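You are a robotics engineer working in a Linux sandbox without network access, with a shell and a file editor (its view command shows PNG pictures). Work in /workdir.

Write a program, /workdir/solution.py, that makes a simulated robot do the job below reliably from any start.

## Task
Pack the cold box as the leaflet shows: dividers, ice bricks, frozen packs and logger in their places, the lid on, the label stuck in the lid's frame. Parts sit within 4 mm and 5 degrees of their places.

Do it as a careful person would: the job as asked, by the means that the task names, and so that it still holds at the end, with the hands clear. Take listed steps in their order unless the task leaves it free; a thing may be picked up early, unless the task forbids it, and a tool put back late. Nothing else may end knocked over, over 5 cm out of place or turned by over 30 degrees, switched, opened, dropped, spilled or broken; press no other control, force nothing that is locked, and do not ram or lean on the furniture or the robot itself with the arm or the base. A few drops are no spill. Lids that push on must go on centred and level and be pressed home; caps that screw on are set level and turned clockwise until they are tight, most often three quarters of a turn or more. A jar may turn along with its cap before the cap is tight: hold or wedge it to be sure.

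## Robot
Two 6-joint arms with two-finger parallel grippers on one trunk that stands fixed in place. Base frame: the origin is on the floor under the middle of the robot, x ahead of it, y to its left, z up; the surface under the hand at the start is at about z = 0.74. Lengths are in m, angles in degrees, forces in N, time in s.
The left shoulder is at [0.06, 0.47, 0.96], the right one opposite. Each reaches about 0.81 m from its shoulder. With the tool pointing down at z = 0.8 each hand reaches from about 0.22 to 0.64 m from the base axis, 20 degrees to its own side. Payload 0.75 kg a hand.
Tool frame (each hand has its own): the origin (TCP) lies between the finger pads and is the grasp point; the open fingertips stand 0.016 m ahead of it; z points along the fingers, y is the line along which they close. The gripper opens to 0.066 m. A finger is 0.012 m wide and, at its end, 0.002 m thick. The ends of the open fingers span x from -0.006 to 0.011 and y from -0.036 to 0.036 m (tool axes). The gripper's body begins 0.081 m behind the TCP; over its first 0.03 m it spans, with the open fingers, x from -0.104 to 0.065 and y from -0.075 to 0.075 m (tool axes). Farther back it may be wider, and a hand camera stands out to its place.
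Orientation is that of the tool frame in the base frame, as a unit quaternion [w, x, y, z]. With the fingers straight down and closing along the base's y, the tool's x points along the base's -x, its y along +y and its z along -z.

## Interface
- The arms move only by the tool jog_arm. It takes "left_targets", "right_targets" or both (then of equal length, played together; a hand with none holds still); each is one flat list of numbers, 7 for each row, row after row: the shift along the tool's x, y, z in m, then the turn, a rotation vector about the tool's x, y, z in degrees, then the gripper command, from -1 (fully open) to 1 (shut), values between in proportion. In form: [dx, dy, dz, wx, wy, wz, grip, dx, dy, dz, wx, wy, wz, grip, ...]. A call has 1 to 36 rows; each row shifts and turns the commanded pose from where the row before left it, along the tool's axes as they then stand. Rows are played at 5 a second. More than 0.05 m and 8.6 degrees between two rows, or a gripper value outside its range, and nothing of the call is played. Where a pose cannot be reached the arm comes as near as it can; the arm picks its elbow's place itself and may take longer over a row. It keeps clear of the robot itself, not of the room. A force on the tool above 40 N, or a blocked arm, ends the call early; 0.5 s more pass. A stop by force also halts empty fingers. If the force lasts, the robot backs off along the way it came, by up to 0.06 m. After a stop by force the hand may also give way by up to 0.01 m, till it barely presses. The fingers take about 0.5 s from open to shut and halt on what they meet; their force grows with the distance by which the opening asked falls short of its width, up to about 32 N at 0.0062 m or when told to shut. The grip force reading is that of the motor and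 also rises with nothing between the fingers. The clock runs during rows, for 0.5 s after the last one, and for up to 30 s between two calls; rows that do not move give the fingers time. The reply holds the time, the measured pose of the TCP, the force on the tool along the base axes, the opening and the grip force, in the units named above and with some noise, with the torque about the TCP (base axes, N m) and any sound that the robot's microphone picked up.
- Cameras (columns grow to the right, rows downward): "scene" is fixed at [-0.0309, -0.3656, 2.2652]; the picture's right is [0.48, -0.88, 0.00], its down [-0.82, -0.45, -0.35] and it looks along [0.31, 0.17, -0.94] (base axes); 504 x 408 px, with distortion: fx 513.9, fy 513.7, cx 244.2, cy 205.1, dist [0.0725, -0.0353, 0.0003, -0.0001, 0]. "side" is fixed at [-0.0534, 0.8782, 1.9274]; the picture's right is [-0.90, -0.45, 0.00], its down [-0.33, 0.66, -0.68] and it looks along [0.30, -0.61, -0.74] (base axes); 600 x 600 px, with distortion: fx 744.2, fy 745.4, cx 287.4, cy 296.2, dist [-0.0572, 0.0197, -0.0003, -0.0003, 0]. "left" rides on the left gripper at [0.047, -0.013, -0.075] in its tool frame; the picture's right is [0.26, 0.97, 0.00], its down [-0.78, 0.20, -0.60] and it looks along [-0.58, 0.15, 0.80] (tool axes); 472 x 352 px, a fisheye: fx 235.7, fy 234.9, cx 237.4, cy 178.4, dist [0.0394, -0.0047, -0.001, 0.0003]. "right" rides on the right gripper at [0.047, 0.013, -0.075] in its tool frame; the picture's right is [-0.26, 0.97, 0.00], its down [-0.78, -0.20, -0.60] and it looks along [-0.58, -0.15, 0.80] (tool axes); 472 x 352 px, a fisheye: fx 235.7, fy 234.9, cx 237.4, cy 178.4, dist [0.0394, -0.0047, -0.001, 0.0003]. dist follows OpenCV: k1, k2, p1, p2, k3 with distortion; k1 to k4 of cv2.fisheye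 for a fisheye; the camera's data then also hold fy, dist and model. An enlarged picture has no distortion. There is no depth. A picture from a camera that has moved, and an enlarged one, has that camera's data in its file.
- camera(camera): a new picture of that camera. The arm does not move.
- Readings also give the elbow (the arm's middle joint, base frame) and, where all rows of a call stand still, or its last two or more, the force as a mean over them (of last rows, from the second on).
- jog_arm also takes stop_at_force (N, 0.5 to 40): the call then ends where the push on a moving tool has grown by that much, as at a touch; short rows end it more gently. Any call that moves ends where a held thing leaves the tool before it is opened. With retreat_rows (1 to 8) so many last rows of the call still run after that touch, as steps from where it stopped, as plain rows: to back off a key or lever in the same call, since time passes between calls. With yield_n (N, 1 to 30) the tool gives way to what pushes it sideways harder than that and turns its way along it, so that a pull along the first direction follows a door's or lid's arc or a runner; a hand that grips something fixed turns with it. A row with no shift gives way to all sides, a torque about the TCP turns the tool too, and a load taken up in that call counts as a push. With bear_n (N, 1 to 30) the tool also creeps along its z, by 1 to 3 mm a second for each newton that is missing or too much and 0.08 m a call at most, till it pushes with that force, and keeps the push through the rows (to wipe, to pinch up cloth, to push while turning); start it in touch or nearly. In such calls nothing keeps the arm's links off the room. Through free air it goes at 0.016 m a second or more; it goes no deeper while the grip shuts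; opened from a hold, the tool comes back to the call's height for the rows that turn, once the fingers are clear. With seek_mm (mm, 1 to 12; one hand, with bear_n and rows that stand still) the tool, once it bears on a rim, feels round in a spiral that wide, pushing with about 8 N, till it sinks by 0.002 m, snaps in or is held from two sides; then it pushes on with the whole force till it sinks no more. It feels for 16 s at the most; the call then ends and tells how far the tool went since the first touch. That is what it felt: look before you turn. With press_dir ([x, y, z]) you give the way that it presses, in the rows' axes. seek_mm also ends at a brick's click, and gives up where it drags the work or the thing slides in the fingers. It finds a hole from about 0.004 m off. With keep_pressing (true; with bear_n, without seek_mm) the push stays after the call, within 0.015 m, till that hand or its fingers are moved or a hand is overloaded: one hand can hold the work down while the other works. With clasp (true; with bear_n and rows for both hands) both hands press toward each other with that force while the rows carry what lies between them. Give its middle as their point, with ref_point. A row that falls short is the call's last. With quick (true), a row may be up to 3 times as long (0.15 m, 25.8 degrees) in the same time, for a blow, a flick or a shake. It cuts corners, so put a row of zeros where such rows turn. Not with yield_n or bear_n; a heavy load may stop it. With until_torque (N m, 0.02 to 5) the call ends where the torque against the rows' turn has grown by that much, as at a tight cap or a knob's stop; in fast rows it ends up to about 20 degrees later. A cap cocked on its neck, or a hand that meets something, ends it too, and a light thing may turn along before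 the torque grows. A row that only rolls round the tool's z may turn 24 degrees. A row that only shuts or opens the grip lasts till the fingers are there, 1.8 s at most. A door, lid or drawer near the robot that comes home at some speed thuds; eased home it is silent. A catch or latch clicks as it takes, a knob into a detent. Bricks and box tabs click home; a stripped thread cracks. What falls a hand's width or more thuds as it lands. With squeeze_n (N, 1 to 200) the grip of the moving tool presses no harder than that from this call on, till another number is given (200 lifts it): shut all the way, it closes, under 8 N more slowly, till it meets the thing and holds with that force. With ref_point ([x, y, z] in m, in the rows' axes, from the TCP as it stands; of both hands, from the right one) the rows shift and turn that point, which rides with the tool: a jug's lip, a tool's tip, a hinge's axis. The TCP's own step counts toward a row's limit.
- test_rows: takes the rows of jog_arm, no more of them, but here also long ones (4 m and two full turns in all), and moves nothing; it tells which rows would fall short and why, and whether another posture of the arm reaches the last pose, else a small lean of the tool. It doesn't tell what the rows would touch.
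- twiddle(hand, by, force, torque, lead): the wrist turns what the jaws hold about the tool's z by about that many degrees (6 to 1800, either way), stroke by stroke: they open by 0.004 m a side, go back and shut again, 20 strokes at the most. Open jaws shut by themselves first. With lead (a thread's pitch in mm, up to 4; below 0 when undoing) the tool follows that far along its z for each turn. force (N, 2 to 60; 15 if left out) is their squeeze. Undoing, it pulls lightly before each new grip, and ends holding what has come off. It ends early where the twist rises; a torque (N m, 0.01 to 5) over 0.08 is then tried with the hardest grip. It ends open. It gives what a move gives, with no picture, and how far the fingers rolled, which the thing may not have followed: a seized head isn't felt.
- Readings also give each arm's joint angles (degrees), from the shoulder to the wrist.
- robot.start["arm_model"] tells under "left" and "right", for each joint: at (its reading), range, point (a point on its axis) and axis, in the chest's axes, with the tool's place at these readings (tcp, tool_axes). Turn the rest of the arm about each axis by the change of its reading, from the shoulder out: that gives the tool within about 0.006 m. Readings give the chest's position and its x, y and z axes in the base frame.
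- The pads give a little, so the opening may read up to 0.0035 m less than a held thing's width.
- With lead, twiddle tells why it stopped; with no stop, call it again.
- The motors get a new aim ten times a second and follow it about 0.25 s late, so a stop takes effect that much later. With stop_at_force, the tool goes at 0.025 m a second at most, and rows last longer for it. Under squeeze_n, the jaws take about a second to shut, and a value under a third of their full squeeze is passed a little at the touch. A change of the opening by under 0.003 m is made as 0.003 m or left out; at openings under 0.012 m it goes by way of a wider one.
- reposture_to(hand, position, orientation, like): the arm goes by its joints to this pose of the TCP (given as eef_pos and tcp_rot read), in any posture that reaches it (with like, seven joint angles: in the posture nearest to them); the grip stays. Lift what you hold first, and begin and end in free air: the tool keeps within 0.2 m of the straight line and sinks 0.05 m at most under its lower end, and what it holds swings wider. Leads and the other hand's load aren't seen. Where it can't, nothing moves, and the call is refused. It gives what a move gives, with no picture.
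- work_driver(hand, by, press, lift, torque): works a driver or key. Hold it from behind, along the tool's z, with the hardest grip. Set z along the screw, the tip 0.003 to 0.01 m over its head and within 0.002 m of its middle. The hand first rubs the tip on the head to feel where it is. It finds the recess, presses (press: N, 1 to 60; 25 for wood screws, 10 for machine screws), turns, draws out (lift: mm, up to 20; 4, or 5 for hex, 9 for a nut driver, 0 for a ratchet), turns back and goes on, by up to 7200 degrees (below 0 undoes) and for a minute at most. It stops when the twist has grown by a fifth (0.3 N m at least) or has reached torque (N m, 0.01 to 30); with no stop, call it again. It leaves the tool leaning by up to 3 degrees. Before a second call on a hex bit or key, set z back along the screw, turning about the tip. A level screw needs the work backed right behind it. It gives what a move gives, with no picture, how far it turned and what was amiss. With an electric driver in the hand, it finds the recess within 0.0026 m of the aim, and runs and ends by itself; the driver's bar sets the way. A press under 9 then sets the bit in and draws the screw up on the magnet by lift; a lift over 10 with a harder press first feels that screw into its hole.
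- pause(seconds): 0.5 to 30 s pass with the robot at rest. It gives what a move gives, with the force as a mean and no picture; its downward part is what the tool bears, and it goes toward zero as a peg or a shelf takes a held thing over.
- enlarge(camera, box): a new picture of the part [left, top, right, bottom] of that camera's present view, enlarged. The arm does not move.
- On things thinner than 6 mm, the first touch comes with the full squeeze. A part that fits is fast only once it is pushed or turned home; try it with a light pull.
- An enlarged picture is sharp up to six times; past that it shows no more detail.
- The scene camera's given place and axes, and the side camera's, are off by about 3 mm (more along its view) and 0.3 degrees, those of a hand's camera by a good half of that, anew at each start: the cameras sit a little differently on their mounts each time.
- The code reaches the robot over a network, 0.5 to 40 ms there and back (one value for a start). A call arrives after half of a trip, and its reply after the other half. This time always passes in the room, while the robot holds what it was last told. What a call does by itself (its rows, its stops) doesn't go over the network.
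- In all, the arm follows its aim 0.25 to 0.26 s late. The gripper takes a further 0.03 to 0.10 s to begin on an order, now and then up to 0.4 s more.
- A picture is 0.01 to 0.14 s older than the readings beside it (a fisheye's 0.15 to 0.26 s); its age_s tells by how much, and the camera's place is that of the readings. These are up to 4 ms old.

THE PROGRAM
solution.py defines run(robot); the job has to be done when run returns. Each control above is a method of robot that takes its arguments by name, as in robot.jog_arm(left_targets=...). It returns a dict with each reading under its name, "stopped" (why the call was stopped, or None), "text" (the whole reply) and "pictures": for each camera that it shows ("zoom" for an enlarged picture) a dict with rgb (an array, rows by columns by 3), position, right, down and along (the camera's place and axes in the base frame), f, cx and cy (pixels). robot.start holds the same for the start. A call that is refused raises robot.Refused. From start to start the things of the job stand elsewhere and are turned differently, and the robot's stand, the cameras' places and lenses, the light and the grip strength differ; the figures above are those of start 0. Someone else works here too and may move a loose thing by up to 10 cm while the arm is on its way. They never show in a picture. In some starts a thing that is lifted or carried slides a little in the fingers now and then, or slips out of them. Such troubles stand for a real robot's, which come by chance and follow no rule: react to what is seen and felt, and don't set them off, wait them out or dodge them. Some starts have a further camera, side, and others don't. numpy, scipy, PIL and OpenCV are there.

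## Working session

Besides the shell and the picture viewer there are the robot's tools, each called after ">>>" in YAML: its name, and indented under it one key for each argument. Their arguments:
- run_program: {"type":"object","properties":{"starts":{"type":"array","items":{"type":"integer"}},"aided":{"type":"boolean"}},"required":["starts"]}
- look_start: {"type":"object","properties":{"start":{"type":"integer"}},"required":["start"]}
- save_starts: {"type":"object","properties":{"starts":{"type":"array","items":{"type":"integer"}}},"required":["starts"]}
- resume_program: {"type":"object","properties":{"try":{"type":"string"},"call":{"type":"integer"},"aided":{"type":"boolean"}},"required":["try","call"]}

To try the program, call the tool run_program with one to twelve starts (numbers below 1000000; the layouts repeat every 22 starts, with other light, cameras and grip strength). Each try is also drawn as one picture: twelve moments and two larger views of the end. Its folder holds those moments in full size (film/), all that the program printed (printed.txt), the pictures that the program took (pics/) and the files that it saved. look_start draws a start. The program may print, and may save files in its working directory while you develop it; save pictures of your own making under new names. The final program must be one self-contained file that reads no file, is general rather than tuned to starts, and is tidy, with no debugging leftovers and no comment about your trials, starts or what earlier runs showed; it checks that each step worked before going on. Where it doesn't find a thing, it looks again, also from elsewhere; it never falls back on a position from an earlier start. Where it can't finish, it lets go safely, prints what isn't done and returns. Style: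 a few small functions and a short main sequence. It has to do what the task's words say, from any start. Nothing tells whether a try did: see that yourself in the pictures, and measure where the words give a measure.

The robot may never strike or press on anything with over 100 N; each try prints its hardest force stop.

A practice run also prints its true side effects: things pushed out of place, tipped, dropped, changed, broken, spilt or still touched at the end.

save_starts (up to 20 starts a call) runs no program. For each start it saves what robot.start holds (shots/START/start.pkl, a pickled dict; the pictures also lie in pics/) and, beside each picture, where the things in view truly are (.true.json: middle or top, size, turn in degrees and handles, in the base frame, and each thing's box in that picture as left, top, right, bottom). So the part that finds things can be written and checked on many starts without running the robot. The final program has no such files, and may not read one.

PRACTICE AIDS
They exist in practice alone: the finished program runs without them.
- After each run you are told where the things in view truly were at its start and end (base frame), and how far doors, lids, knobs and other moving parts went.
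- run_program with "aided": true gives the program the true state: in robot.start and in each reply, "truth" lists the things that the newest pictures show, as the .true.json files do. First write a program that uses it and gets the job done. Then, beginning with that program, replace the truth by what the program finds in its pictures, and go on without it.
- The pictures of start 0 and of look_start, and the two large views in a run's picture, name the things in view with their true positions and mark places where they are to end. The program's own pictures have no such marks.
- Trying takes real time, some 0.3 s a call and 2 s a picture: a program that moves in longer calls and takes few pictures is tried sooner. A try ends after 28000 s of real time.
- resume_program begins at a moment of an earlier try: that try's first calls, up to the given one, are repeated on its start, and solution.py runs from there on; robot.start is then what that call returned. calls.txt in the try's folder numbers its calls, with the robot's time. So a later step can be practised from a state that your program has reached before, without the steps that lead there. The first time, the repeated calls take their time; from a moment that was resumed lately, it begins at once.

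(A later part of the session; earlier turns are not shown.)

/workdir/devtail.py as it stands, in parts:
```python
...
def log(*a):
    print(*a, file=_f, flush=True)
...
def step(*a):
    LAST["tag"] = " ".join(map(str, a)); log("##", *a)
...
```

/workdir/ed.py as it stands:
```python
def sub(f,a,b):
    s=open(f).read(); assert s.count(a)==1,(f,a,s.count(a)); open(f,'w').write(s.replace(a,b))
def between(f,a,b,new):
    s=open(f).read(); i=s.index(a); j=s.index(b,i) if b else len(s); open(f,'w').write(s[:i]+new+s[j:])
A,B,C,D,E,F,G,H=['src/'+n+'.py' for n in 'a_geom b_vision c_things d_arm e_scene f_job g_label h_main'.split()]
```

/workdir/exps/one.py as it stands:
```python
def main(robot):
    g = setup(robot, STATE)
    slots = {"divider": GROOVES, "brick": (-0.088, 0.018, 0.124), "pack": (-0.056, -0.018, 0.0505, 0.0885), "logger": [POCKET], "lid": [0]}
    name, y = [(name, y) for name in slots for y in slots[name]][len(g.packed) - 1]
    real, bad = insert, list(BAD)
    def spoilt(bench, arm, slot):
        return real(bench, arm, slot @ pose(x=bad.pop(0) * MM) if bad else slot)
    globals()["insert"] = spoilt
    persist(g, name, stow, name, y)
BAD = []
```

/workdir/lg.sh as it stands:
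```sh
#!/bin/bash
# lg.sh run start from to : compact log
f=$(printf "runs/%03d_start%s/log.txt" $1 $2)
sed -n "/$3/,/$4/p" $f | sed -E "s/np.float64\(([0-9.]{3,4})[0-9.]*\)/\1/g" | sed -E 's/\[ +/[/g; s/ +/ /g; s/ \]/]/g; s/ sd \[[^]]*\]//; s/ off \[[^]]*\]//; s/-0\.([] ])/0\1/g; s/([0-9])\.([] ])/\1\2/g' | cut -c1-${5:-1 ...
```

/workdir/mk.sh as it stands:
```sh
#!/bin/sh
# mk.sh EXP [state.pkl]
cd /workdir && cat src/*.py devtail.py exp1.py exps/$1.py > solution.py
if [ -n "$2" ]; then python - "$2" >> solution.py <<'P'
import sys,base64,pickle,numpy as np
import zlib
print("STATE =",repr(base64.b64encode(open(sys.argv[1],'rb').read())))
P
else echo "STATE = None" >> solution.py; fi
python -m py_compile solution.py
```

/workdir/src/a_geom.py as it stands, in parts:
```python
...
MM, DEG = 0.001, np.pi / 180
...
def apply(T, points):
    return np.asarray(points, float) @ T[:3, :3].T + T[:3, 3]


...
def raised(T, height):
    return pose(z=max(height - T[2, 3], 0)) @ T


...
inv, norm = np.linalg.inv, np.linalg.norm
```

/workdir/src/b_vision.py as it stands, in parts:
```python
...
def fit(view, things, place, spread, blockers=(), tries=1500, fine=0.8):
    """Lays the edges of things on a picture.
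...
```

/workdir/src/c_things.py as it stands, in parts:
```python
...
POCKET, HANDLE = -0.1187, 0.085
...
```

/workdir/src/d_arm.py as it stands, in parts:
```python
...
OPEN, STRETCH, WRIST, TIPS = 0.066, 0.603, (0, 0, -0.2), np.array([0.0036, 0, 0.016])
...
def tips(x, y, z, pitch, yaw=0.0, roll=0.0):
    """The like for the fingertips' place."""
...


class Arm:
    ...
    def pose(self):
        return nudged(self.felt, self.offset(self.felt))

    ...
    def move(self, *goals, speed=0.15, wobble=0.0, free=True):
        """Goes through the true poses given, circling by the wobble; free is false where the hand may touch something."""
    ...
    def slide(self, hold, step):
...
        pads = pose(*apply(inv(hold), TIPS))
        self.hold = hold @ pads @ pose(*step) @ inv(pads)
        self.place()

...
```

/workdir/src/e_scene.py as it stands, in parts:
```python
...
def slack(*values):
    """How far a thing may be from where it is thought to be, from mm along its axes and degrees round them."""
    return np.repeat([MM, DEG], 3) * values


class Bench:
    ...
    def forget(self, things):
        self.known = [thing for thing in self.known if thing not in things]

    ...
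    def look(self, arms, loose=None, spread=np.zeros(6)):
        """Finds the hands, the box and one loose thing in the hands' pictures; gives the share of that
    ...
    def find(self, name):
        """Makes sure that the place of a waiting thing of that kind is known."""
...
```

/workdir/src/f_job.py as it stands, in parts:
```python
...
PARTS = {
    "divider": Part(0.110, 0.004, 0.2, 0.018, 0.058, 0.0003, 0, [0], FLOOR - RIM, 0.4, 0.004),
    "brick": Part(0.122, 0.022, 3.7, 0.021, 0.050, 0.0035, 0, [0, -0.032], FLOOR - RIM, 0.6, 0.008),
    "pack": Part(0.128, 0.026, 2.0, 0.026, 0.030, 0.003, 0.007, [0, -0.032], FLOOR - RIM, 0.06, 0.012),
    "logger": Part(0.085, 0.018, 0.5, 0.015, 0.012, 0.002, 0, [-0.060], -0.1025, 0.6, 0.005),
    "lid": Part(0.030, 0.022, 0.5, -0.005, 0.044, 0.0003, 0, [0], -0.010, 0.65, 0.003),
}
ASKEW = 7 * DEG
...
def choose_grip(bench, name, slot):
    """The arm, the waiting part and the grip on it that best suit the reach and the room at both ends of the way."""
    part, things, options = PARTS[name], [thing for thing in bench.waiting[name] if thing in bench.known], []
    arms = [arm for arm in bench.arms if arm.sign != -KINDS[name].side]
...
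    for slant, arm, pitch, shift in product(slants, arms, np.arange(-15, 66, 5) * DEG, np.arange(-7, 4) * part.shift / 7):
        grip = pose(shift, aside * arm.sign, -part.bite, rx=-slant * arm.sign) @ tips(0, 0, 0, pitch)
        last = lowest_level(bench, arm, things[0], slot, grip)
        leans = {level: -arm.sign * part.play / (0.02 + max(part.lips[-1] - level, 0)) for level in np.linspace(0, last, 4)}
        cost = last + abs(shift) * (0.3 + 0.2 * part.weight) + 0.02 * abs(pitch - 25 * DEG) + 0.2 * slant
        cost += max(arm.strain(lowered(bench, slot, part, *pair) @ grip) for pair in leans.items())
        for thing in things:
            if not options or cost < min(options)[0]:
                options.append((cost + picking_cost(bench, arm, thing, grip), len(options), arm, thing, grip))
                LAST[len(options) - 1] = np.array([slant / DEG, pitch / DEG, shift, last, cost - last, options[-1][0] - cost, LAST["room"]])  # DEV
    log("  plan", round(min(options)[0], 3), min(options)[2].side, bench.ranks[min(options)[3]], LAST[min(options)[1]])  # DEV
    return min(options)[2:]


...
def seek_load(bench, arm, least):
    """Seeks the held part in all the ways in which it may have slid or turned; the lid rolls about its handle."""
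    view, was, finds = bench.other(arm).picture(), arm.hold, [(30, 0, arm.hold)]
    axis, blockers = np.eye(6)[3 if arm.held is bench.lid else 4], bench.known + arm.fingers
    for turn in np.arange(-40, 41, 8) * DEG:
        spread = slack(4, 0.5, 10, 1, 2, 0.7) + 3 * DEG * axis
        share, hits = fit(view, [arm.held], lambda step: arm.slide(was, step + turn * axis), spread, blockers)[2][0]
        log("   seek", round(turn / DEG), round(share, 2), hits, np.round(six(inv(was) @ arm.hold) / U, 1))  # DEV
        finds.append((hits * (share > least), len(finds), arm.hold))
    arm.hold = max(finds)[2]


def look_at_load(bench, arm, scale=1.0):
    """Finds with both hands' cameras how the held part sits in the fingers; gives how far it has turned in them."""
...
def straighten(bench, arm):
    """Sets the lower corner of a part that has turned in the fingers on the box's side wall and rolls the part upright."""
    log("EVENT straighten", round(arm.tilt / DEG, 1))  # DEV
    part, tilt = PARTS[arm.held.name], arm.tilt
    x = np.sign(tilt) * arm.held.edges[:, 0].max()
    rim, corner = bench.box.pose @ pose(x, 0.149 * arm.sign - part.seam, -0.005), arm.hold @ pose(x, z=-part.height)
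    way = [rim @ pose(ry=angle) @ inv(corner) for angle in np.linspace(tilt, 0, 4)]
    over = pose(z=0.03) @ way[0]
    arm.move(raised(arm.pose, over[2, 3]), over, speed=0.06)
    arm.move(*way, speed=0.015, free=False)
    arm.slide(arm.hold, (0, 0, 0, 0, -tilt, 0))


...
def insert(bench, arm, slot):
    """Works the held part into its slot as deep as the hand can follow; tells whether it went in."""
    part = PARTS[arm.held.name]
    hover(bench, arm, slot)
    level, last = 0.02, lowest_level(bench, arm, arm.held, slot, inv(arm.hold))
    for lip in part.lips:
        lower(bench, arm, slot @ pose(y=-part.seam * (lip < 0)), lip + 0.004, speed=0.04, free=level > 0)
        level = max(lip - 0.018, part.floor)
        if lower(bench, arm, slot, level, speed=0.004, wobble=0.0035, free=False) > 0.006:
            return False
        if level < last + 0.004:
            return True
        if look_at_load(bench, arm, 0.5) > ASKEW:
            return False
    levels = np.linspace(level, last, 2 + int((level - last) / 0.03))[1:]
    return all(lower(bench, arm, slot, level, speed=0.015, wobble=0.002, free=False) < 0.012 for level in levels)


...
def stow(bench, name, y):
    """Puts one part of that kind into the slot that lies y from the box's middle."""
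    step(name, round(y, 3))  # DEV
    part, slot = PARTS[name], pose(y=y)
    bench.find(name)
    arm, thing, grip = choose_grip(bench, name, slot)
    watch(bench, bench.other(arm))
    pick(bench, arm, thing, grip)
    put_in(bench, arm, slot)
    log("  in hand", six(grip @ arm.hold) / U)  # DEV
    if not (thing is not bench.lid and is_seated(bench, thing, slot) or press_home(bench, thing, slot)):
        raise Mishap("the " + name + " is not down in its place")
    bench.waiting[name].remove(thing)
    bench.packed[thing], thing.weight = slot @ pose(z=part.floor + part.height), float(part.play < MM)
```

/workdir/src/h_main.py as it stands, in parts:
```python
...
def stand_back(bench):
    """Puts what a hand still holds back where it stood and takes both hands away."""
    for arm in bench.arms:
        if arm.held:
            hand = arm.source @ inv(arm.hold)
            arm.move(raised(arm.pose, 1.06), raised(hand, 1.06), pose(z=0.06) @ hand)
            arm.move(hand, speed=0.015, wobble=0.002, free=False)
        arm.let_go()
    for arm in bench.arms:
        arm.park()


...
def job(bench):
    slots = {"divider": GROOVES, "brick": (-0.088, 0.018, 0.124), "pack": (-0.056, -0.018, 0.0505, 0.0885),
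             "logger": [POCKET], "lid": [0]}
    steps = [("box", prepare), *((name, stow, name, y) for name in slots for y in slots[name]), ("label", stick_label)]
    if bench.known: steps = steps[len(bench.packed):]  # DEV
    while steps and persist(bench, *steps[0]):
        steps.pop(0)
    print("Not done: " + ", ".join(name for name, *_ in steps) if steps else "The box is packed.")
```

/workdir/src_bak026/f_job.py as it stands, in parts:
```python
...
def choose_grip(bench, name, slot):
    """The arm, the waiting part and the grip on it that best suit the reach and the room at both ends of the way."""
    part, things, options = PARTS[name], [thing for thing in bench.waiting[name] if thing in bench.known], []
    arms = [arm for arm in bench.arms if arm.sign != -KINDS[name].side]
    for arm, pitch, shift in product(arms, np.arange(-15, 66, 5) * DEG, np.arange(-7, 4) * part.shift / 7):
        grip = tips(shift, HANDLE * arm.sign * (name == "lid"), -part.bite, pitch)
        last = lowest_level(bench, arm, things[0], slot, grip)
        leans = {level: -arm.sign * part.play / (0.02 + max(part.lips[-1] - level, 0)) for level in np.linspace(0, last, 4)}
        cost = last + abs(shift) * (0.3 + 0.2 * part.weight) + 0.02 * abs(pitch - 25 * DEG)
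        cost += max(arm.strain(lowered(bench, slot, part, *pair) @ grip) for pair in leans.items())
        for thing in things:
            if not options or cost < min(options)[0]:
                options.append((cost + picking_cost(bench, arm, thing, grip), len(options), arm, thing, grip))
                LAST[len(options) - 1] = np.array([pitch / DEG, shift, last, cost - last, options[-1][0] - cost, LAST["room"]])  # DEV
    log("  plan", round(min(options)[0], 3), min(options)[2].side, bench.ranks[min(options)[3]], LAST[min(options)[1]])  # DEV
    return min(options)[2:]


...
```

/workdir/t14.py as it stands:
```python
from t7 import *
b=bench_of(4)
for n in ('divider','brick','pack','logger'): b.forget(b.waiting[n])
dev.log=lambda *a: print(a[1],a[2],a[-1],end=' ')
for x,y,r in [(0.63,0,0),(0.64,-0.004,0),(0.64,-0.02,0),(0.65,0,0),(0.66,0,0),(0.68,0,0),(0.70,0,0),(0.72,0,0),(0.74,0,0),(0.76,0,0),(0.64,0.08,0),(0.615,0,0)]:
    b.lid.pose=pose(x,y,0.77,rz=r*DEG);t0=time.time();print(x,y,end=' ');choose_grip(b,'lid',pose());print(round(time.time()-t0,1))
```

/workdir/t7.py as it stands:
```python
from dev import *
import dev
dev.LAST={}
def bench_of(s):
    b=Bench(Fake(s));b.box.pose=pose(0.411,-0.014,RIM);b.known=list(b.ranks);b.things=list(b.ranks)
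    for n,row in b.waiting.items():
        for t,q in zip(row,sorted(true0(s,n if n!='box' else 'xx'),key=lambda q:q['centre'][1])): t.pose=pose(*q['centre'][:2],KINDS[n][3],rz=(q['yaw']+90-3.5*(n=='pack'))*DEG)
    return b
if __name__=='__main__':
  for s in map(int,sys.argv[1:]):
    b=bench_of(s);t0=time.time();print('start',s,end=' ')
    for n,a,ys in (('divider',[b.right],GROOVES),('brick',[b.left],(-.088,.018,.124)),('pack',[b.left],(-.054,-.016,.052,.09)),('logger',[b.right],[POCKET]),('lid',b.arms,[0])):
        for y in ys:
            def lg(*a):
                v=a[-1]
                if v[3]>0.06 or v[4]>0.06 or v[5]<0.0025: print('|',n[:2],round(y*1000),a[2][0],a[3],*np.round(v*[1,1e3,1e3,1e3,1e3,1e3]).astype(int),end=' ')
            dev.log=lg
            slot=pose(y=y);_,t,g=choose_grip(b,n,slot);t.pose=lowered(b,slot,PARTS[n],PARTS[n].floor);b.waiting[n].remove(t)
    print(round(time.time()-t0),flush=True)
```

View /workdir/v/a.png

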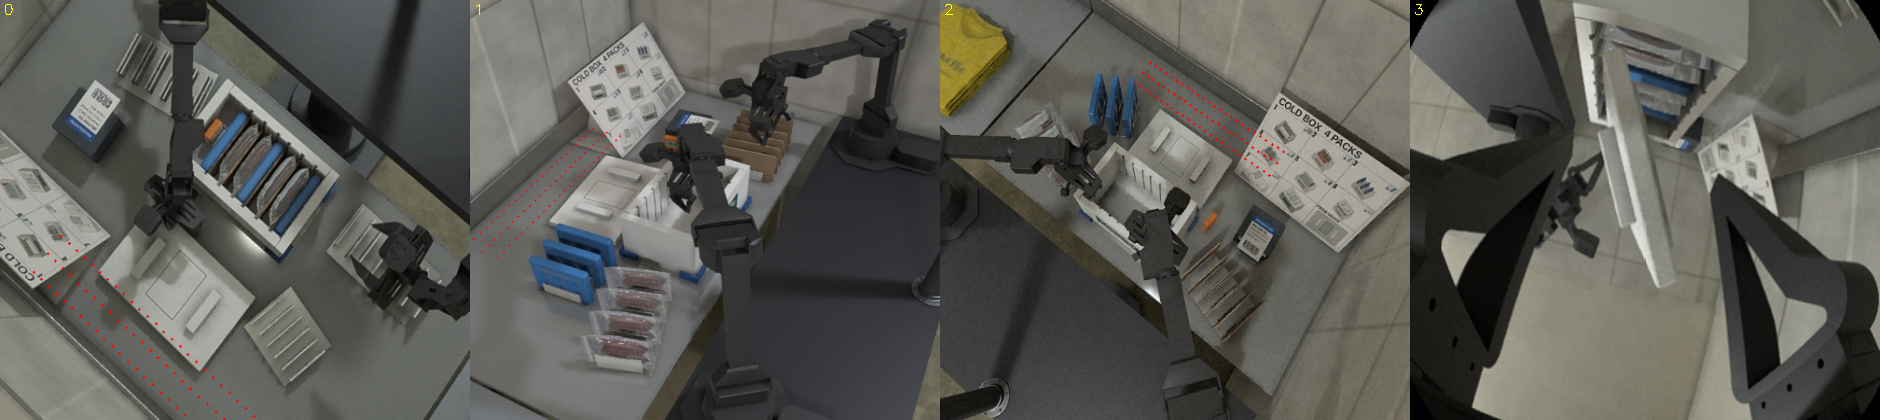

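```bash
cd /workdir && python - <<'P'
from ed import *
sub(F, '''    aside, slants = (HANDLE, np.array([0, 4, 8, 15]) * DEG) if name == "lid" else (0, [0])
    for slant, arm, pitch, shift in product(slants, arms, np.arange(-15, 66, 5) * DEG, np.arange(-7, 4) * part.shift / 7):
        grip = pose(shift, aside * arm.sign, -part.bite, rx=-slant * arm.sign) @ tips(0, 0, 0, pitch)
''','''    for arm, pitch, shift in product(arms, np.arange(-15, 66, 5) * DEG, np.arange(-7, 4) * part.shift / 7):
        grip = tips(shift, HANDLE * arm.sign * (name == "lid"), -part.bite, pitch)
''')
sub(F, " + 0.2 * slant", "")
sub(F, "slant / DEG, ", "")
sub(F, "    return min(options)[2:]\n", "    cost, _, arm, thing, grip = min(options)\n    return arm, thing, grip, cost\n")
sub(F, "at both ends of the way.", "at both ends of the way, and their cost.")
sub(F, "arm, thing, grip = choose_grip(bench, name, slot)", "arm, thing, grip, _ = choose_grip(bench, name, slot)")
sub(F, "-0.005, 0.044,", "-0.005, 0.028,")
sub(F, "2.0, 0.026, 0.030,", "2.0, 0.026, 0.012,")
sub(F, '''; the lid rolls about its handle."""''', '''."""''')
sub(F, '''    axis, blockers = np.eye(6)[3 if arm.held is bench.lid else 4], bench.known + arm.fingers
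    for turn in np.arange(-40, 41, 8) * DEG:
        spread = slack(4, 0.5, 10, 1, 2, 0.7) + 3 * DEG * axis
        share, hits = fit(view, [arm.held], lambda step: arm.slide(was, step + turn * axis), spread, blockers)[2][0]
        log("   seek", round(turn / DEG),''', '''    spread, blockers = slack(4, 0.5, 10, 1.5, 5, 0.7), bench.known + arm.fingers
    for turn in np.outer(np.arange(-40, 41, 8), slack(0, 0, 0, 0, 1, 0)):
        share, hits = fit(view, [arm.held], lambda step: arm.slide(was, step + turn), spread, blockers)[2][0]
        log("   seek", round(turn[4] / DEG),''')
sub(F, '''    way = [rim @ pose(ry=angle) @ inv(corner) for angle in np.linspace(tilt, 0, 4)]
''', '''    rolled = [rim @ pose(ry=angle) @ inv(corner) for angle in np.linspace(tilt, 0, 4)]
    way = [pose(*apply(hand - rolled[0], TIPS)) @ rolled[0] for hand in rolled]
''')
sub(F, "look_at_load(bench, arm, 0.5) > ASKEW", "look_at_load(bench, arm, 0.5) > 4 * DEG")
open(F,'a').write('''

def drag_lid(bench):
    """Draws the lid's farther end, with the fingertips on its top, toward a place where a hand can take the lid well."""
    log("EVENT drag")  # DEV
    lid, (x, y) = bench.lid, bench.lid.pose[:2, 3]
    goal = pose(bench.box.pose[0, 3] + 0.232, y if y > 0.02 else min(y, -0.03), lid.pose[2, 3])
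    spots = {arm: (np.clip(0.665 - x, -0.085, 0), 0.125 * arm.sign, -0.008) for arm in bench.arms}
    arm = max(bench.arms, key=lambda arm: norm(apply(lid.pose - goal, spots[arm])) - 0.003 * arm.sign)
    start, end = (tips(*apply(T, spots[arm]), 35 * DEG, -35 * DEG * arm.sign) for T in (lid.pose, goal))
    end[0, 3], arm.asked = max(end[0, 3], goal[0, 3] - 0.03), 0
    arm.move(raised(arm.pose, 1.0), raised(start, 1.0), pose(z=0.05) @ start)
    if bench.look([arm], lid, slack(2, 2, 1, 0.7, 0.3, 1))[0] > PARTS["lid"].share:
        arm.move(start, end, speed=0.025, free=False)
    arm.move(pose(z=0.04) @ arm.pose, speed=0.06)
    bench.forget([lid])


def close_box(bench):
    """Puts the lid on; one that lies badly for the hands is first drawn nearer."""
    step("lid fetch")  # DEV
    for _ in range(6):
        bench.find("lid")
        if choose_grip(bench, "lid", pose())[-1] < 0.05:
            break
        drag_lid(bench)
    stow(bench, "lid", 0)
''')
sub(H, ''', "lid": [0]}''', '}')
sub(H, ''' for y in slots[name]), ("label", stick_label)]''', ''' for y in slots[name]),
             ("lid", close_box), ("label", stick_label)]''')
sub(H, '''        if arm.held:
''', '''        if arm.held:
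            if abs(arm.tilt) > ASKEW:
                straighten(bench, arm)
''')
P
sed -i 's/^for x,y,r in .*/for x,y,r in [(0.651,-0.015,0),(0.64,-0.004,0),(0.643,-0.03,0),(0.645,0.019,-2),(0.663,0.037,4),(0.658,0.025,0),(0.68,-0.02,0),(0.68,-0.04,0),(0.70,-0.03,0),(0.66,-0.025,-6),(0.66,-0.025,6),(0.63,-0.03,0)]:/' t14.py; python t14.py
sed -i 's/    persist(g, name, stow, name, y)/    persist(g, name, stow, name, y) if name != "lid" else persist(g, name, close_box)/' exps/one.py; ./mk.sh one runs/029_start38/logger0.pkl
```

```text
0.651 -0.015 0.046 right [30.    -0.028 -0.01   0.013  0.043  0.005] 2.9
0.64 -0.004 0.105 right [35.    -0.004 -0.01   0.005  0.109  0.004] 3.0
0.643 -0.03 0.014 right [30.    -0.012 -0.01   0.007  0.018  0.012] 3.0
0.645 0.019 0.027 left [30.    -0.02  -0.01   0.01   0.027  0.01 ] 3.1
0.663 0.037 0.026 left [30.    -0.024 -0.01   0.011  0.024  0.012] 3.2
0.658 0.025 0.023 left [30.    -0.028 -0.01   0.013  0.02   0.012] 3.2
0.68 -0.02 0.11 right [40.    -0.02  -0.01   0.013  0.107  0.004] 3.1
0.68 -0.04 0.022 right [35.    -0.028 -0.01   0.015  0.018  0.013] 3.2
0.7 -0.03 0.146 right [40.    -0.028 -0.01   0.016  0.139  0.006] 3.1
0.66 -0.025 0.075 right [30.    -0.028 -0.01   0.013  0.072  0.006] 3.2
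0.66 -0.025 0.019 right [35.    -0.016 -0.01   0.01   0.019  0.013] 3.2
0.63 -0.03 0.009 right [30.     0.    -0.01   0.002  0.017  0.012] 3.1
```

>>> resume_program:
  try: "029_start38"
  call: 360
  aided: true

```text
start 38: the program ran to its end; ended at 926 s after 46 calls; force stops 0; side effects: none; picture: runs/034_start38/film.png
truly, at the start (base frame, m): card divider middle [0.356, -0.229, 0.799], turned -80.0 degrees; card divider middle [0.363, -0.269, 0.799], turned -80.0 degrees; card divider middle [0.37, -0.308, 0.799], turned -80.0 degrees; card divider middle [0.378, -0.348, 0.799], turned -80.0 degrees; card divider middle [0.385, -0.387, 0.799], turned -80.0 degrees; card divider middle [0.392, -0.426, 0.799], turned -80.0 degrees; ice brick middle [0.643, 0.317, 0.805], turned -104.0 degrees; ice brick middle [0.629, 0.261, 0.805], turned -104.0 degrees; ice brick middle [0.615, 0.204, 0.805], turned -104.0 degrees; frozen portion pack middle [0.368, 0.442, 0.808], turned -88.0 degrees; frozen portion pack middle [0.366, 0.378, 0.808], turned -88.0 degrees; frozen portion pack middle [0.364, 0.314, 0.808], turned -88.0 degrees; frozen portion pack middle [0.362, 0.25, 0.808], turned -88.0 degrees; temperature logger middle [0.588, -0.211, 0.782], turned -96.0 degrees; cold box lid middle [0.646, -0.012, 0.765], turned -90.0 degrees; shipping label middle [0.548, -0.395, 0.815], turned -87.0 degrees
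truly, at the end (base frame, m): card divider middle [0.409, 0.095, 0.818], turned -90.0 degrees; card divider middle [0.409, 0.057, 0.818], turned -90.0 degrees; card divider middle [0.409, 0.018, 0.818], turned -90.0 degrees; card divider middle [0.41, -0.011, 0.818], turned -90.0 degrees; card divider middle [0.411, -0.088, 0.818], turned -90.0 degrees; card divider middle [0.41, -0.049, 0.818], turned -90.0 degrees; ice brick middle [0.412, 0.002, 0.824], turned -90.0 degrees; ice brick middle [0.41, 0.109, 0.824], turned -90.0 degrees; ice brick middle [0.413, -0.101, 0.824], turned -90.0 degrees; frozen portion pack middle [0.41, 0.078, 0.827], turned -89.0 degrees; frozen portion pack middle [0.41, 0.04, 0.827], turned -88.0 degrees; frozen portion pack middle [0.411, -0.029, 0.827], turned -88.0 degrees; frozen portion pack middle [0.412, -0.068, 0.827], turned -90.0 degrees; temperature logger middle [0.41, -0.134, 0.845], turned -90.0 degrees; cold box lid middle [0.409, -0.016, 0.92], turned -90.0 degrees; shipping label middle [0.548, -0.395, 0.815], turned -87.0 degrees
```

```bash
cd /workdir && ./lg.sh 34 38 "## lid" "lower 0.03" 125 | grep -v "^ loc\|shipping\|^ grip\|mv . [0-9.]* \[0.1[45]" | sed -E 's/ box \[.*(# [0-9]+)$/ \1/'
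```

```text
## lid fetch
 plan 0.139 right 0 [35 -0.012 -0.01 0.008 0.141 0.004]
EVENT drag
 mv r 786.5 [0.636 -0.145 0.825] miss [-1.1 -0.9 -2.2 0.1 0.3 -0.2] F [2.4 0.9 3.9] 0.0
 see r 0.9 [-0.5 0.9 0.4 0 0 -0.1] # 0
 TRUE [0.646, -0.012, 0.765] -90.0 0 [0.74, 0.79] est-true [1.1 1.9 0.4] rot [0 0 0.3]
 mv r 790.9 [0.635 -0.15 0.79] miss [2.2 8.8 12.4 1.1 -1.1 0.4] F [13.8 7.9 0.4] 0.0
 mv r 792.6 [0.634 -0.149 0.824] miss [-0.7 0.4 -5.4 -0.1 0.9 0.1] F [1.2 0 -5.2] 0.0
survey lid [696 -35 770 0 0 -0.3] [1] [534] # 1
 plan 0.249 right 0 [40 -0.028 -0.01 0.016 0.242 0.006]
EVENT drag
 mv r 818.8 [0.659 -0.162 0.822] miss [-0.2 1.5 -5.2 0.2 0.5 -0.3] F [2.7 1.3 3.7] 0.0
 see r 0.85 [0 0.5 0.4 0.1 -0.2 -0.7] # 2
 TRUE [0.7, -0.031, 0.765] -90.0 0 [0.74, 0.79] est-true [1.4 0.9 0.4] rot [0.1 -0.2 -0.8]
 mv r 824.9 [0.614 -0.164 0.789] miss [6.5 -0.5 12.1 0.5 -1.4 -0.1] F [12.9 5.9 -0.1] 0.0
 mv r 826.6 [0.611 -0.164 0.827] miss [-3 -0.2 -2.4 -0.3 0.7 0] F [0.8 -0.2 -5.8] 0.0
survey lid [660.4 -39.5 770 0 0 -4.1] [1] [534] # 3
 plan 0.064 right 0 [35 -0.024 -0.01 0.013 0.061 0.003]
EVENT drag
 mv l 846.6 [0.657 0.09 0.818] miss [-7.2 1.3 -9.2 0 1.5 0.2] F [-0.5 -0.4 -1.7] 0.0
 see l 0.94 [-1.1 1.2 0.5 0 0 0.1] # 4
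 TRUE [0.665, -0.036, 0.765] -94.0 0 [0.74, 0.79] est-true [-0.2 2.1 0.5] rot [0.1 0 -3.8]
 mv l 850.9 [0.642 0.093 0.79] miss [9.1 4.3 12.4 -0.7 -1.5 0] F [17.9 -8.9 0] 0.0
 mv l 852.6 [0.64 0.093 0.828] miss [-1.7 -0.4 -2 0.4 -0.1 -0.4] F [4.2 -2.8 -6.2] 0.0
survey lid [654.2 -38.3 770 0 0 -2.2] [1] [542] # 5
 plan 0.047 right 0 [35 -0.02 -0.01 0.011 0.045 0.004]
## lid 0
 plan 0.047 right 0 [35 -0.02 -0.01 0.011 0.045 0.004]
 mv l 874.8 [0.403 0.254 1.074] miss [-3.3 1.1 -1.3 -0.6 0.5 -0.4] F [-8.2 0.7 -2.4] 0.0658
 see l 0.76 None # 6
 mv r 882.0 [0.622 -0.12 0.844] miss [-2.5 2.5 -8.5 -0.7 1.2 0.2] F [-15.7 -11 1.6] 0.0658
 see r 0.92 [0.1 0 0.9 0.3 0.2 0] # 7
 TRUE [0.658, -0.035, 0.765] -92.0 0 [0.74, 0.79] est-true [1.5 1.4 0.9] rot [0.3 0.2 -2]
 mv r 883.6 [0.625 -0.12 0.822] miss [-0.1 2.8 2 0.3 -0.4 0] F [2.2 1.1 3.3] 0.0438
 mv r 885.3 [0.624 -0.121 0.79] miss [-0.9 1 -0.3 0 0.1 -0.1] F [-7.9 -5 4.5] 0.0438
 in hand [0.01 0 -0.178 0 0.182 0]
 mv r 888.8 [0.624 -0.122 0.858] miss [-1.5 -1.4 -2.5 -0.1 0.1 0] F [1.2 1.2 -7.2] 0.0232
 mv r 892.9 [0.376 -0.107 0.984] miss [-2.3 -3.8 -1.6 0.1 -0.7 0.2] F [7 9.5 -1.6] 0.0232
 lower 0.03 lean 0.0 foot [-2 -3.6 28.8 0.1 -0.7 0.2]
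```

```bash
cd /workdir && ls && wc -l src/*.py && cat mk.sh exps/one.py exps/all2.py devtail.py
```

```text
V.pkl
W.pkl
__pycache__
ba.py
base0.py
cam.py
collect1.py
dev.py
devtail.py
ed.py
et.py
et2.py
exp1.py
exps
lg.sh
lq.sh
mk.sh
mos.py
pics
pk.py
pk2.py
pk3.py
ps.py
runs
sh.py
shots
sm.sh
solution.py
src
src_bak026
start0
t1.py
t10.py
t11.py
t12.py
t13.py
t14.py
t2.py
t3.py
t4.py
t5.py
t6.py
t7.py
t8.py
t9.py
und.py
v
   53 src/a_geom.py
  161 src/b_vision.py
  179 src/c_things.py
  272 src/d_arm.py
  129 src/e_scene.py
  280 src/f_job.py
  110 src/g_label.py
   63 src/h_main.py
 1247 total
#!/bin/sh
# mk.sh EXP [state.pkl]
cd /workdir && cat src/*.py devtail.py exp1.py exps/$1.py > solution.py
if [ -n "$2" ]; then python - "$2" >> solution.py <<'P'
import sys,base64,pickle,numpy as np
import zlib
print("STATE =",repr(base64.b64encode(open(sys.argv[1],'rb').read())))
P
else echo "STATE = None" >> solution.py; fi
python -m py_compile solution.py
def main(robot):
    g = setup(robot, STATE)
    slots = {"divider": GROOVES, "brick": (-0.088, 0.018, 0.124), "pack": (-0.056, -0.018, 0.0505, 0.0885), "logger": [POCKET], "lid": [0]}
    name, y = [(name, y) for name in slots for y in slots[name]][len(g.packed) - 1]
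    real, bad = insert, list(BAD)
    def spoilt(bench, arm, slot):
        return real(bench, arm, slot @ pose(x=bad.pop(0) * MM) if bad else slot)
    globals()["insert"] = spoilt
    persist(g, name, stow, name, y) if name != "lid" else persist(g, name, close_box)
BAD = []
def main(robot):
    job(setup(robot, STATE) if STATE else Bench(robot))


import pickle, time
np.set_printoptions(precision=3, suppress=True, linewidth=250)
U = np.array([MM] * 3 + [DEG] * 3)
LOG = []
_f = open("log.txt", "w")
def log(*a):
    print(*a, file=_f, flush=True)
def keep(p, **k):
    d = dict(p, **k); d["png"] = cv2.imencode(".png", d.pop("rgb"))[1]; LOG.append(d)
def truth(d, n):
    return [t for t in d.get("truth") or [] if n in t["name"]]
LAST = {}
def seen(reply):
    LAST["truth"] = reply.get("truth"); return reply
def note(view, arm=None, things=(), tag=None):
    k = dict(cam=arm.side, felt=arm.felt, op=arm.opening, hand=arm.pose, t=arm.reply["t"]) if arm else dict(cam="scene")
    keep(view.data, tag=tag or LAST.get("tag", ""), marks=getattr(view, "marks", [])[-1:], pose=view.pose, truth=LAST.get("truth"), things=[(t.name, t.pose) for t in things], **k)
    log("  pic", len(LOG) - 1)
def step(*a):
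    LAST["tag"] = " ".join(map(str, a)); log("##", *a)
def tru(thing, box):
    at = apply(pose(0.411, -0.014, RIM) @ inv(box.pose) @ thing.pose, (0, 0, -dict(divider=0.055, brick=0.061, pack=0.064, logger=0.0425, lid=0.005).get(thing.name, 0)))
    ts = truth(LAST, thing.name)
    if ts:
        t = min(ts, key=lambda t: norm(at - t["centre"]))
        log("  TRUE", t["centre"], t["yaw"], t["tilt"], t["foot_top_z"], "est-true", np.round((at - t["centre"]) / MM, 1), "rot", np.round(six(inv(box.pose) @ thing.pose)[3:] / DEG, 1))
```

```bash
cd /workdir && cat src/d_arm.py
```

```text
# ---------------------------------------------------------------- the arms

OPEN, STRETCH, WRIST, TIPS = 0.066, 0.603, (0, 0, -0.2), np.array([0.0036, 0, 0.016])
STIFFNESS = np.array([45, 250, 220, 75, 37, 10])


class Mishap(Exception):
    """A step did not go as it should."""


def tool(x, y, z, pitch, yaw=0.0):
    """The tool's pose with its fingers down, leant forward by pitch and turned by yaw."""
    return pose(x, y, z, rz=yaw) @ pose(ry=np.pi - pitch)


def tips(x, y, z, pitch, yaw=0.0, roll=0.0):
    """The like for the fingertips' place."""
    return tool(x, y, z, pitch, yaw) @ pose(rz=roll) @ pose(*-TIPS)


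class Arm:
    """One arm. It learns from its camera how far the true pose lies from the reading, and leads each
    joint by its friction."""

    def __init__(self, robot, side):
        self.robot, self.side, self.sign = robot, side, 1 if side == "left" else -1
        self.shoulder = np.add(robot.start["chest position"], robot.start["arm_model"][side]["point"][1])
        self.held = None
        self.read(robot.start)
        self.aim, self.asked = self.felt, OPEN
        self.mount = inv(self.felt) @ View(robot.start["pictures"][side]).pose
        self.fingers = [make_finger(1), make_finger(-1)]
        self.error = np.zeros(22)
        self.doubt = np.diag(np.r_[[2 * DEG] * 6, [1.5 * DEG] * 4, [5 * MM] * 3, [0.4 * DEG] * 3, [3 * MM] * 3, [1 * DEG] * 3] ** 2)
        self.local = np.zeros(6)
        self.hold = self.first_hold = self.source = None
        self.load = self.width = 0.0

    def read(self, reply):
        self.reply = reply
        w, *xyz = reply[self.side + "_tcp_rot"]
        self.felt = pose(*reply[self.side + "_eef_pos"], *Rotation.from_quat([*xyz, w]).as_rotvec())
        self.opening, self.force = reply[self.side + "_opening"], np.array(reply[self.side + "_contact_force"])
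        self.flip = 1 if reply[self.side + "_joint angles"][5] > 0 else -1

    def stretch(self, T):
        return norm(apply(T, WRIST) - self.shoulder)

    def spare(self, T):
        """How much farther out the wrist can go before the arm is nearly straight or the upper arm at its lowest."""
        x, y, z = apply(T, WRIST) - self.shoulder
        farthest = np.sqrt(STRETCH ** 2 - z ** 2) if z > 0.06 else 0.3 + np.sqrt(0.3 ** 2 - (z - 0.06) ** 2)
        return farthest - np.hypot(x, y)

    def within_reach(self, T):
        """The pose, changed so that the arm is not stretched out, its elbow does not lean back into the
        room and its wrist is not straight."""
        for _ in range(60):
            out = T.copy()
            x, y, z = apply(out, WRIST) - self.shoulder
            nearest = np.sqrt(max(0.3 ** 2 - (z - 0.3) ** 2, 0)) - 0.06
            if np.hypot(x, y) < nearest:
                out[0, 3] += np.sqrt(nearest ** 2 - y ** 2) - x
            out[:2, 3] += np.array([x, y]) / np.hypot(x, y) * min(self.spare(T), 0)
            hinge, forearm = self.jacobian(out)[3:, 2:4].T
            if self.flip * np.cross(hinge, forearm) @ out[:3, 2] + 1.5 * abs(hinge @ out[:3, 2]) > 0.3:
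                break
            T = nudged(T, np.r_[0, 0, 0, self.flip * DEG * hinge])
        return out

    def strain(self, goal):
        """How badly a true pose suits the arm."""
        T = self.reading_for(goal)
        roll = np.arccos(self.jacobian(T)[3:, 4] @ T[:3, 1])
        return (np.interp(self.spare(T), (-0.1, 0.006, 0.029), (1, 0.02, 0)) + 1.4 * max(0.24 - self.stretch(T), 0)
                + 2 * norm(gap(T, self.within_reach(T))) + 2 * max(roll - 167 * DEG, 0))

    def hull(self, opening):
        """Points on the outside of the hand and its cameras, in the tool's frame."""
        half, side = opening / 2 / MM, -13 * self.sign
        runs = [[(x, side + y, z) for x, z in ((38, -82), (56, -68), (68, -86), (50, -99))] for y in (-12, 0, 12)]
        for s in (-1, 1):
            runs += [[(x, s * (half + y), z) for x, y, z in run] for run in (
                [(27, 30, -75), (27, 32, -50), (17, 21, -28), (8.5, 2, 16), (31, 4, -45)],
                [(-15, 30, -75), (-22, 32, -50), (-1, 2, 16)])]
            runs += [[(25, 0, -83), (20, s * 75, -81), (-15, s * 75, -81), (-15, s * 75, -100), (-105, s * 22, -100)],
                     [(20, s * 75, -100), (27, s * 25, -120), (27, s * 25, -175), (50, s * 30, -205)]]
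        ends = [(a, b) for run in runs for a, b in zip(np.multiply(run, MM), np.multiply(run[1:], MM))]
        return np.concatenate([np.linspace(a, b, 2 + int(norm(b - a) / 0.005)) for a, b in ends])

    def jacobian(self, T):
        """How each joint moves the tool at this pose."""
        wrist, span = apply(T, WRIST), self.stretch(T)
        out = (wrist - self.shoulder) / span
        hinge = np.cross((0, 0, 1), out) / norm(out[:2])
        along = (0.306 ** 2 - 0.3 ** 2 + span ** 2) / (2 * span)
        elbow = self.shoulder + along * out + np.sqrt(max(0.306 ** 2 - along ** 2, 1e-4)) * np.cross(out, hinge)
        forearm = (wrist - elbow) / norm(wrist - elbow)
        bend = self.flip * np.cross(forearm, T[:3, 2])
        axes = np.array([(0, 0, 1), hinge, hinge, forearm, bend / (norm(bend) + 1e-9), T[:3, 2]])
        origins = np.array([self.shoulder, self.shoulder, elbow, wrist, wrist, wrist])
        return np.c_[np.cross(axes, T[:3, 3] - origins), axes].T

    def error_terms(self, T):
        """How the tool is moved by joint offsets, sag, a misplaced base and a misplaced hand."""
        joints = self.jacobian(T)
        base = np.eye(6)
        base[:3, 3:] = np.cross(np.eye(3), T[:3, 3] - (0.4, 0, 0.9)).T
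        return np.c_[joints, (joints * joints[2] / 0.3)[:, 1:5], base, np.kron(np.eye(2), T[:3, :3])]

    def offset(self, T):
        return self.error_terms(T) @ self.error + self.local

    @property
    def pose(self):
        return nudged(self.felt, self.offset(self.felt))

    def reading_for(self, goal):
        guess = goal
        for _ in range(3):
            guess = nudged(goal, -self.offset(guess))
        return guess

    def joint_gap(self, T, goal):
        joints, scale = self.jacobian(T), np.array([1, 1, 1, 0.04, 0.04, 0.04])
        return np.linalg.solve(joints.T * scale @ joints + 1e-5 * np.eye(6), joints.T * scale @ gap(T, goal))

    def dead_band(self, T):
        """How far each joint's aim has to lead before the joint follows."""
        lever = norm((apply(T, WRIST) - self.shoulder)[:2])
        return np.array([0.2, 1.45 * lever, 0.46, 0.15, 0.15, 0.25]) * DEG

    def play(self, aims):
        """Sends the aims as rows; tells whether all were played."""
        rows = []
        for aim in aims:
            way = gap(self.aim, aim)
            parts = 1 + int(max(norm(way[:3]) / 0.048, norm(way[3:]) / (8.3 * DEG)))
            for _ in range(parts):
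                before, self.aim = self.aim, nudged(self.aim, way / parts)
                step = six(inv(before) @ self.aim)
                rows.append([*step[:3], *step[3:] / DEG, 1 - 2 * self.asked / OPEN])
        for first in range(0, len(rows), 36):
            self.read(self.robot.jog_arm(**{self.side + "_targets": np.ravel(rows[first:first + 36]).tolist()}))
            for l in self.reply["text"].split("\n"):  # DEV
                if not l.startswith(("left_", "right_", "chest", "t:", "stops so")) and "joints allow" not in l: log("EVENT", l)  # DEV
            if self.reply["stopped"] or "out of reach" in self.reply["text"]:
                log("STOP", self.side, self.reply["stopped"], gap(self.felt, self.aim) / U, self.reply[self.side + "_joint angles"])  # DEV
                self.aim = self.felt
                return False
        return True

    def path(self, goals, speed, ease):
        """The readings on straight lines through the goals."""
        path = [self.felt]
        for goal in goals:
            start = path[-1]
            step = gap(start, self.reading_for(goal))
            count = int(np.ceil(1.3 * max(norm(step[:3]) / (0.2 * speed), norm(step[3:]) / (5 * DEG))))
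            for share in np.linspace(0, 1, count + 1)[1:]:
                path.append(self.within_reach(nudged(start, step * (share - ease * np.sin(2 * np.pi * share)))))
        return path

    def move(self, *goals, speed=0.15, wobble=0.0, free=True):
        """Goes through the true poses given, circling by the wobble; free is false where the hand may touch something."""
        path, aims = self.path(goals, speed, 0 if wobble else 0.05), []
        for before, T in zip(path, path[1:]):
            way, joints = self.joint_gap(before, T), self.jacobian(T)
            lead = self.dead_band(T) * np.tanh(8 * way / (norm(way) + 1e-9))
            if wobble:
                left = len(path) - 2 - len(aims)
                swing = np.array([1.8, 3.3]) * wobble * min(1, left / 6) + self.dead_band(T)[[0, 4]]
                lead[[0, 4]] = 1.25 * swing * np.sin(left * np.pi / 3 + np.array([0, np.pi / 2]))
            aims.append(nudged(T, joints @ (lead + self.load * joints[2] / STIFFNESS)))
        played = self.play(aims + aims[-1:])
        if self.held and self.opening < self.width / 3:
            name, self.held, self.load = self.held.name, None, 0.0
            raise Mishap("the " + name + " slipped out")
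        if not played:
            raise Mishap("the " + self.side + " arm was stopped")
        if free:
            miss = gap(path[-1], self.felt)
            self.aim = nudged(self.aim, miss * min(0.2 + norm(miss[:3]) / 0.02, 1))
        log(" mv", self.side[0], self.reply["t"], np.round(self.pose[:3, 3], 3), "miss", np.round(gap(goals[-1], self.pose) / U, 1), "F", self.force, self.opening)  # DEV

    def bend_wrist(self, flip):
        """Bends the wrist down (1) or up (-1) from the forearm; only a move by the joints gets from one to the other."""
        if flip != self.flip:
            start, end = [tips(0.5, 0.4 * self.sign, 1.04, pitch * DEG, roll=-90 * DEG) for pitch in (90, 35)][::flip]
            self.move(raised(self.pose, 1.0), start)
            like = np.multiply(self.reply[self.side + "_joint angles"], [1, 1, 1, 1, 1, -1, 1]).tolist()
            aim = self.reading_for(end)
            turn = np.roll(Rotation.from_matrix(aim[:3, :3]).as_quat(), 1).tolist()
            self.read(self.robot.reposture_to(hand=self.side, position=aim[:3, 3].tolist(), orientation=turn, like=like))
            log(" repost", gap(aim, self.felt) / U, like, self.reply[self.side + "_joint angles"], self.reply["stopped"])  # DEV
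            self.aim = self.felt if self.reply["stopped"] else aim
            if flip != self.flip:
                raise Mishap("the " + self.side + " wrist did not bend over")

    def park(self):
        """Takes the arm out of the fixed cameras' way."""
        aside = tool(0.15, 0.17 * self.sign, 1.03, 40 * DEG)
        self.bend_wrist(1)
        if norm(gap(self.pose, aside)) > 0.15:
            self.move(raised(self.pose, 1.0), aside)

    def grip(self, opening):
        self.asked = opening
        self.play([self.aim] * 4)
        log(" grip", self.side[0], self.opening, self.reply[self.side + "_grasp_force"])  # DEV

    def take(self, thing, hold, load=0.0, width=0.0):
        """Notes what the fingers have closed on, how it sits in them and where it stood."""
        self.held, self.load, self.source, self.width = thing, load, thing.pose, width
        self.hold = self.first_hold = hold

    @property
    def tilt(self):
        """How far the held thing has turned between the pads since it was taken."""
        return six(inv(self.first_hold) @ self.hold)[4]

    def slide(self, hold, step):
        """Notes that the held thing has gone from that hold by a step along its axes, turning about the fingertips."""
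        pads = pose(*apply(inv(hold), TIPS))
        self.hold = hold @ pads @ pose(*step) @ inv(pads)
        self.place()

    def let_go(self):
        """Opens the fingers a little and draws them off upward."""
        self.grip(min(self.opening + 0.007, OPEN))
        self.held, self.load = None, 0.0
        self.move(raised(pose(z=0.02) @ self.pose, 0.97))

    def picture(self):
        view = View(seen(self.robot.camera(camera=self.side))["pictures"][self.side])
        view.pose = self.place()
        return view

    def place(self):
        """Puts what rides on the hand where the hand is; gives the camera's pose."""
        hand = self.pose
        for finger, side in zip(self.fingers, (1, -1)):
            finger.pose = hand @ pose(y=side * self.opening / 2)
        if self.held:
            self.held.pose = hand @ self.hold
        return hand @ self.mount

    def find_mount(self):
        """Finds from the fingertips how the camera sits on the hand."""
        given, view = self.mount, self.picture()

        def place(step):
            self.mount = nudged(given, step)
            view.pose = self.place()

        return fit(view, self.fingers, place, [2.5 * MM] * 3 + [0.15 * DEG] * 3)

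    def prior(self):
        """The covariance of the hand's true pose before a look."""
        terms = self.error_terms(self.felt)
        return terms @ self.doubt @ terms.T + np.diag(np.repeat([1.2 * MM, 0.3 * DEG], 3) ** 2)

    def learn(self, covariance):
        """Takes what a look has found into the arm's error model."""
        terms, prior = self.error_terms(self.felt), self.prior()
        gain = self.doubt @ terms.T @ inv(prior)
        log("  loc", self.side[0], np.round(self.local / U, 1), "sd", np.round(np.sqrt(np.diag(covariance)) / U, 1), "off", np.round(self.offset(self.felt) / U, 1))  # DEV
        self.error = self.error + gain @ self.local
        self.doubt = self.doubt - gain @ (prior - covariance) @ gain.T
        self.local = self.local - terms @ gain @ self.local
```

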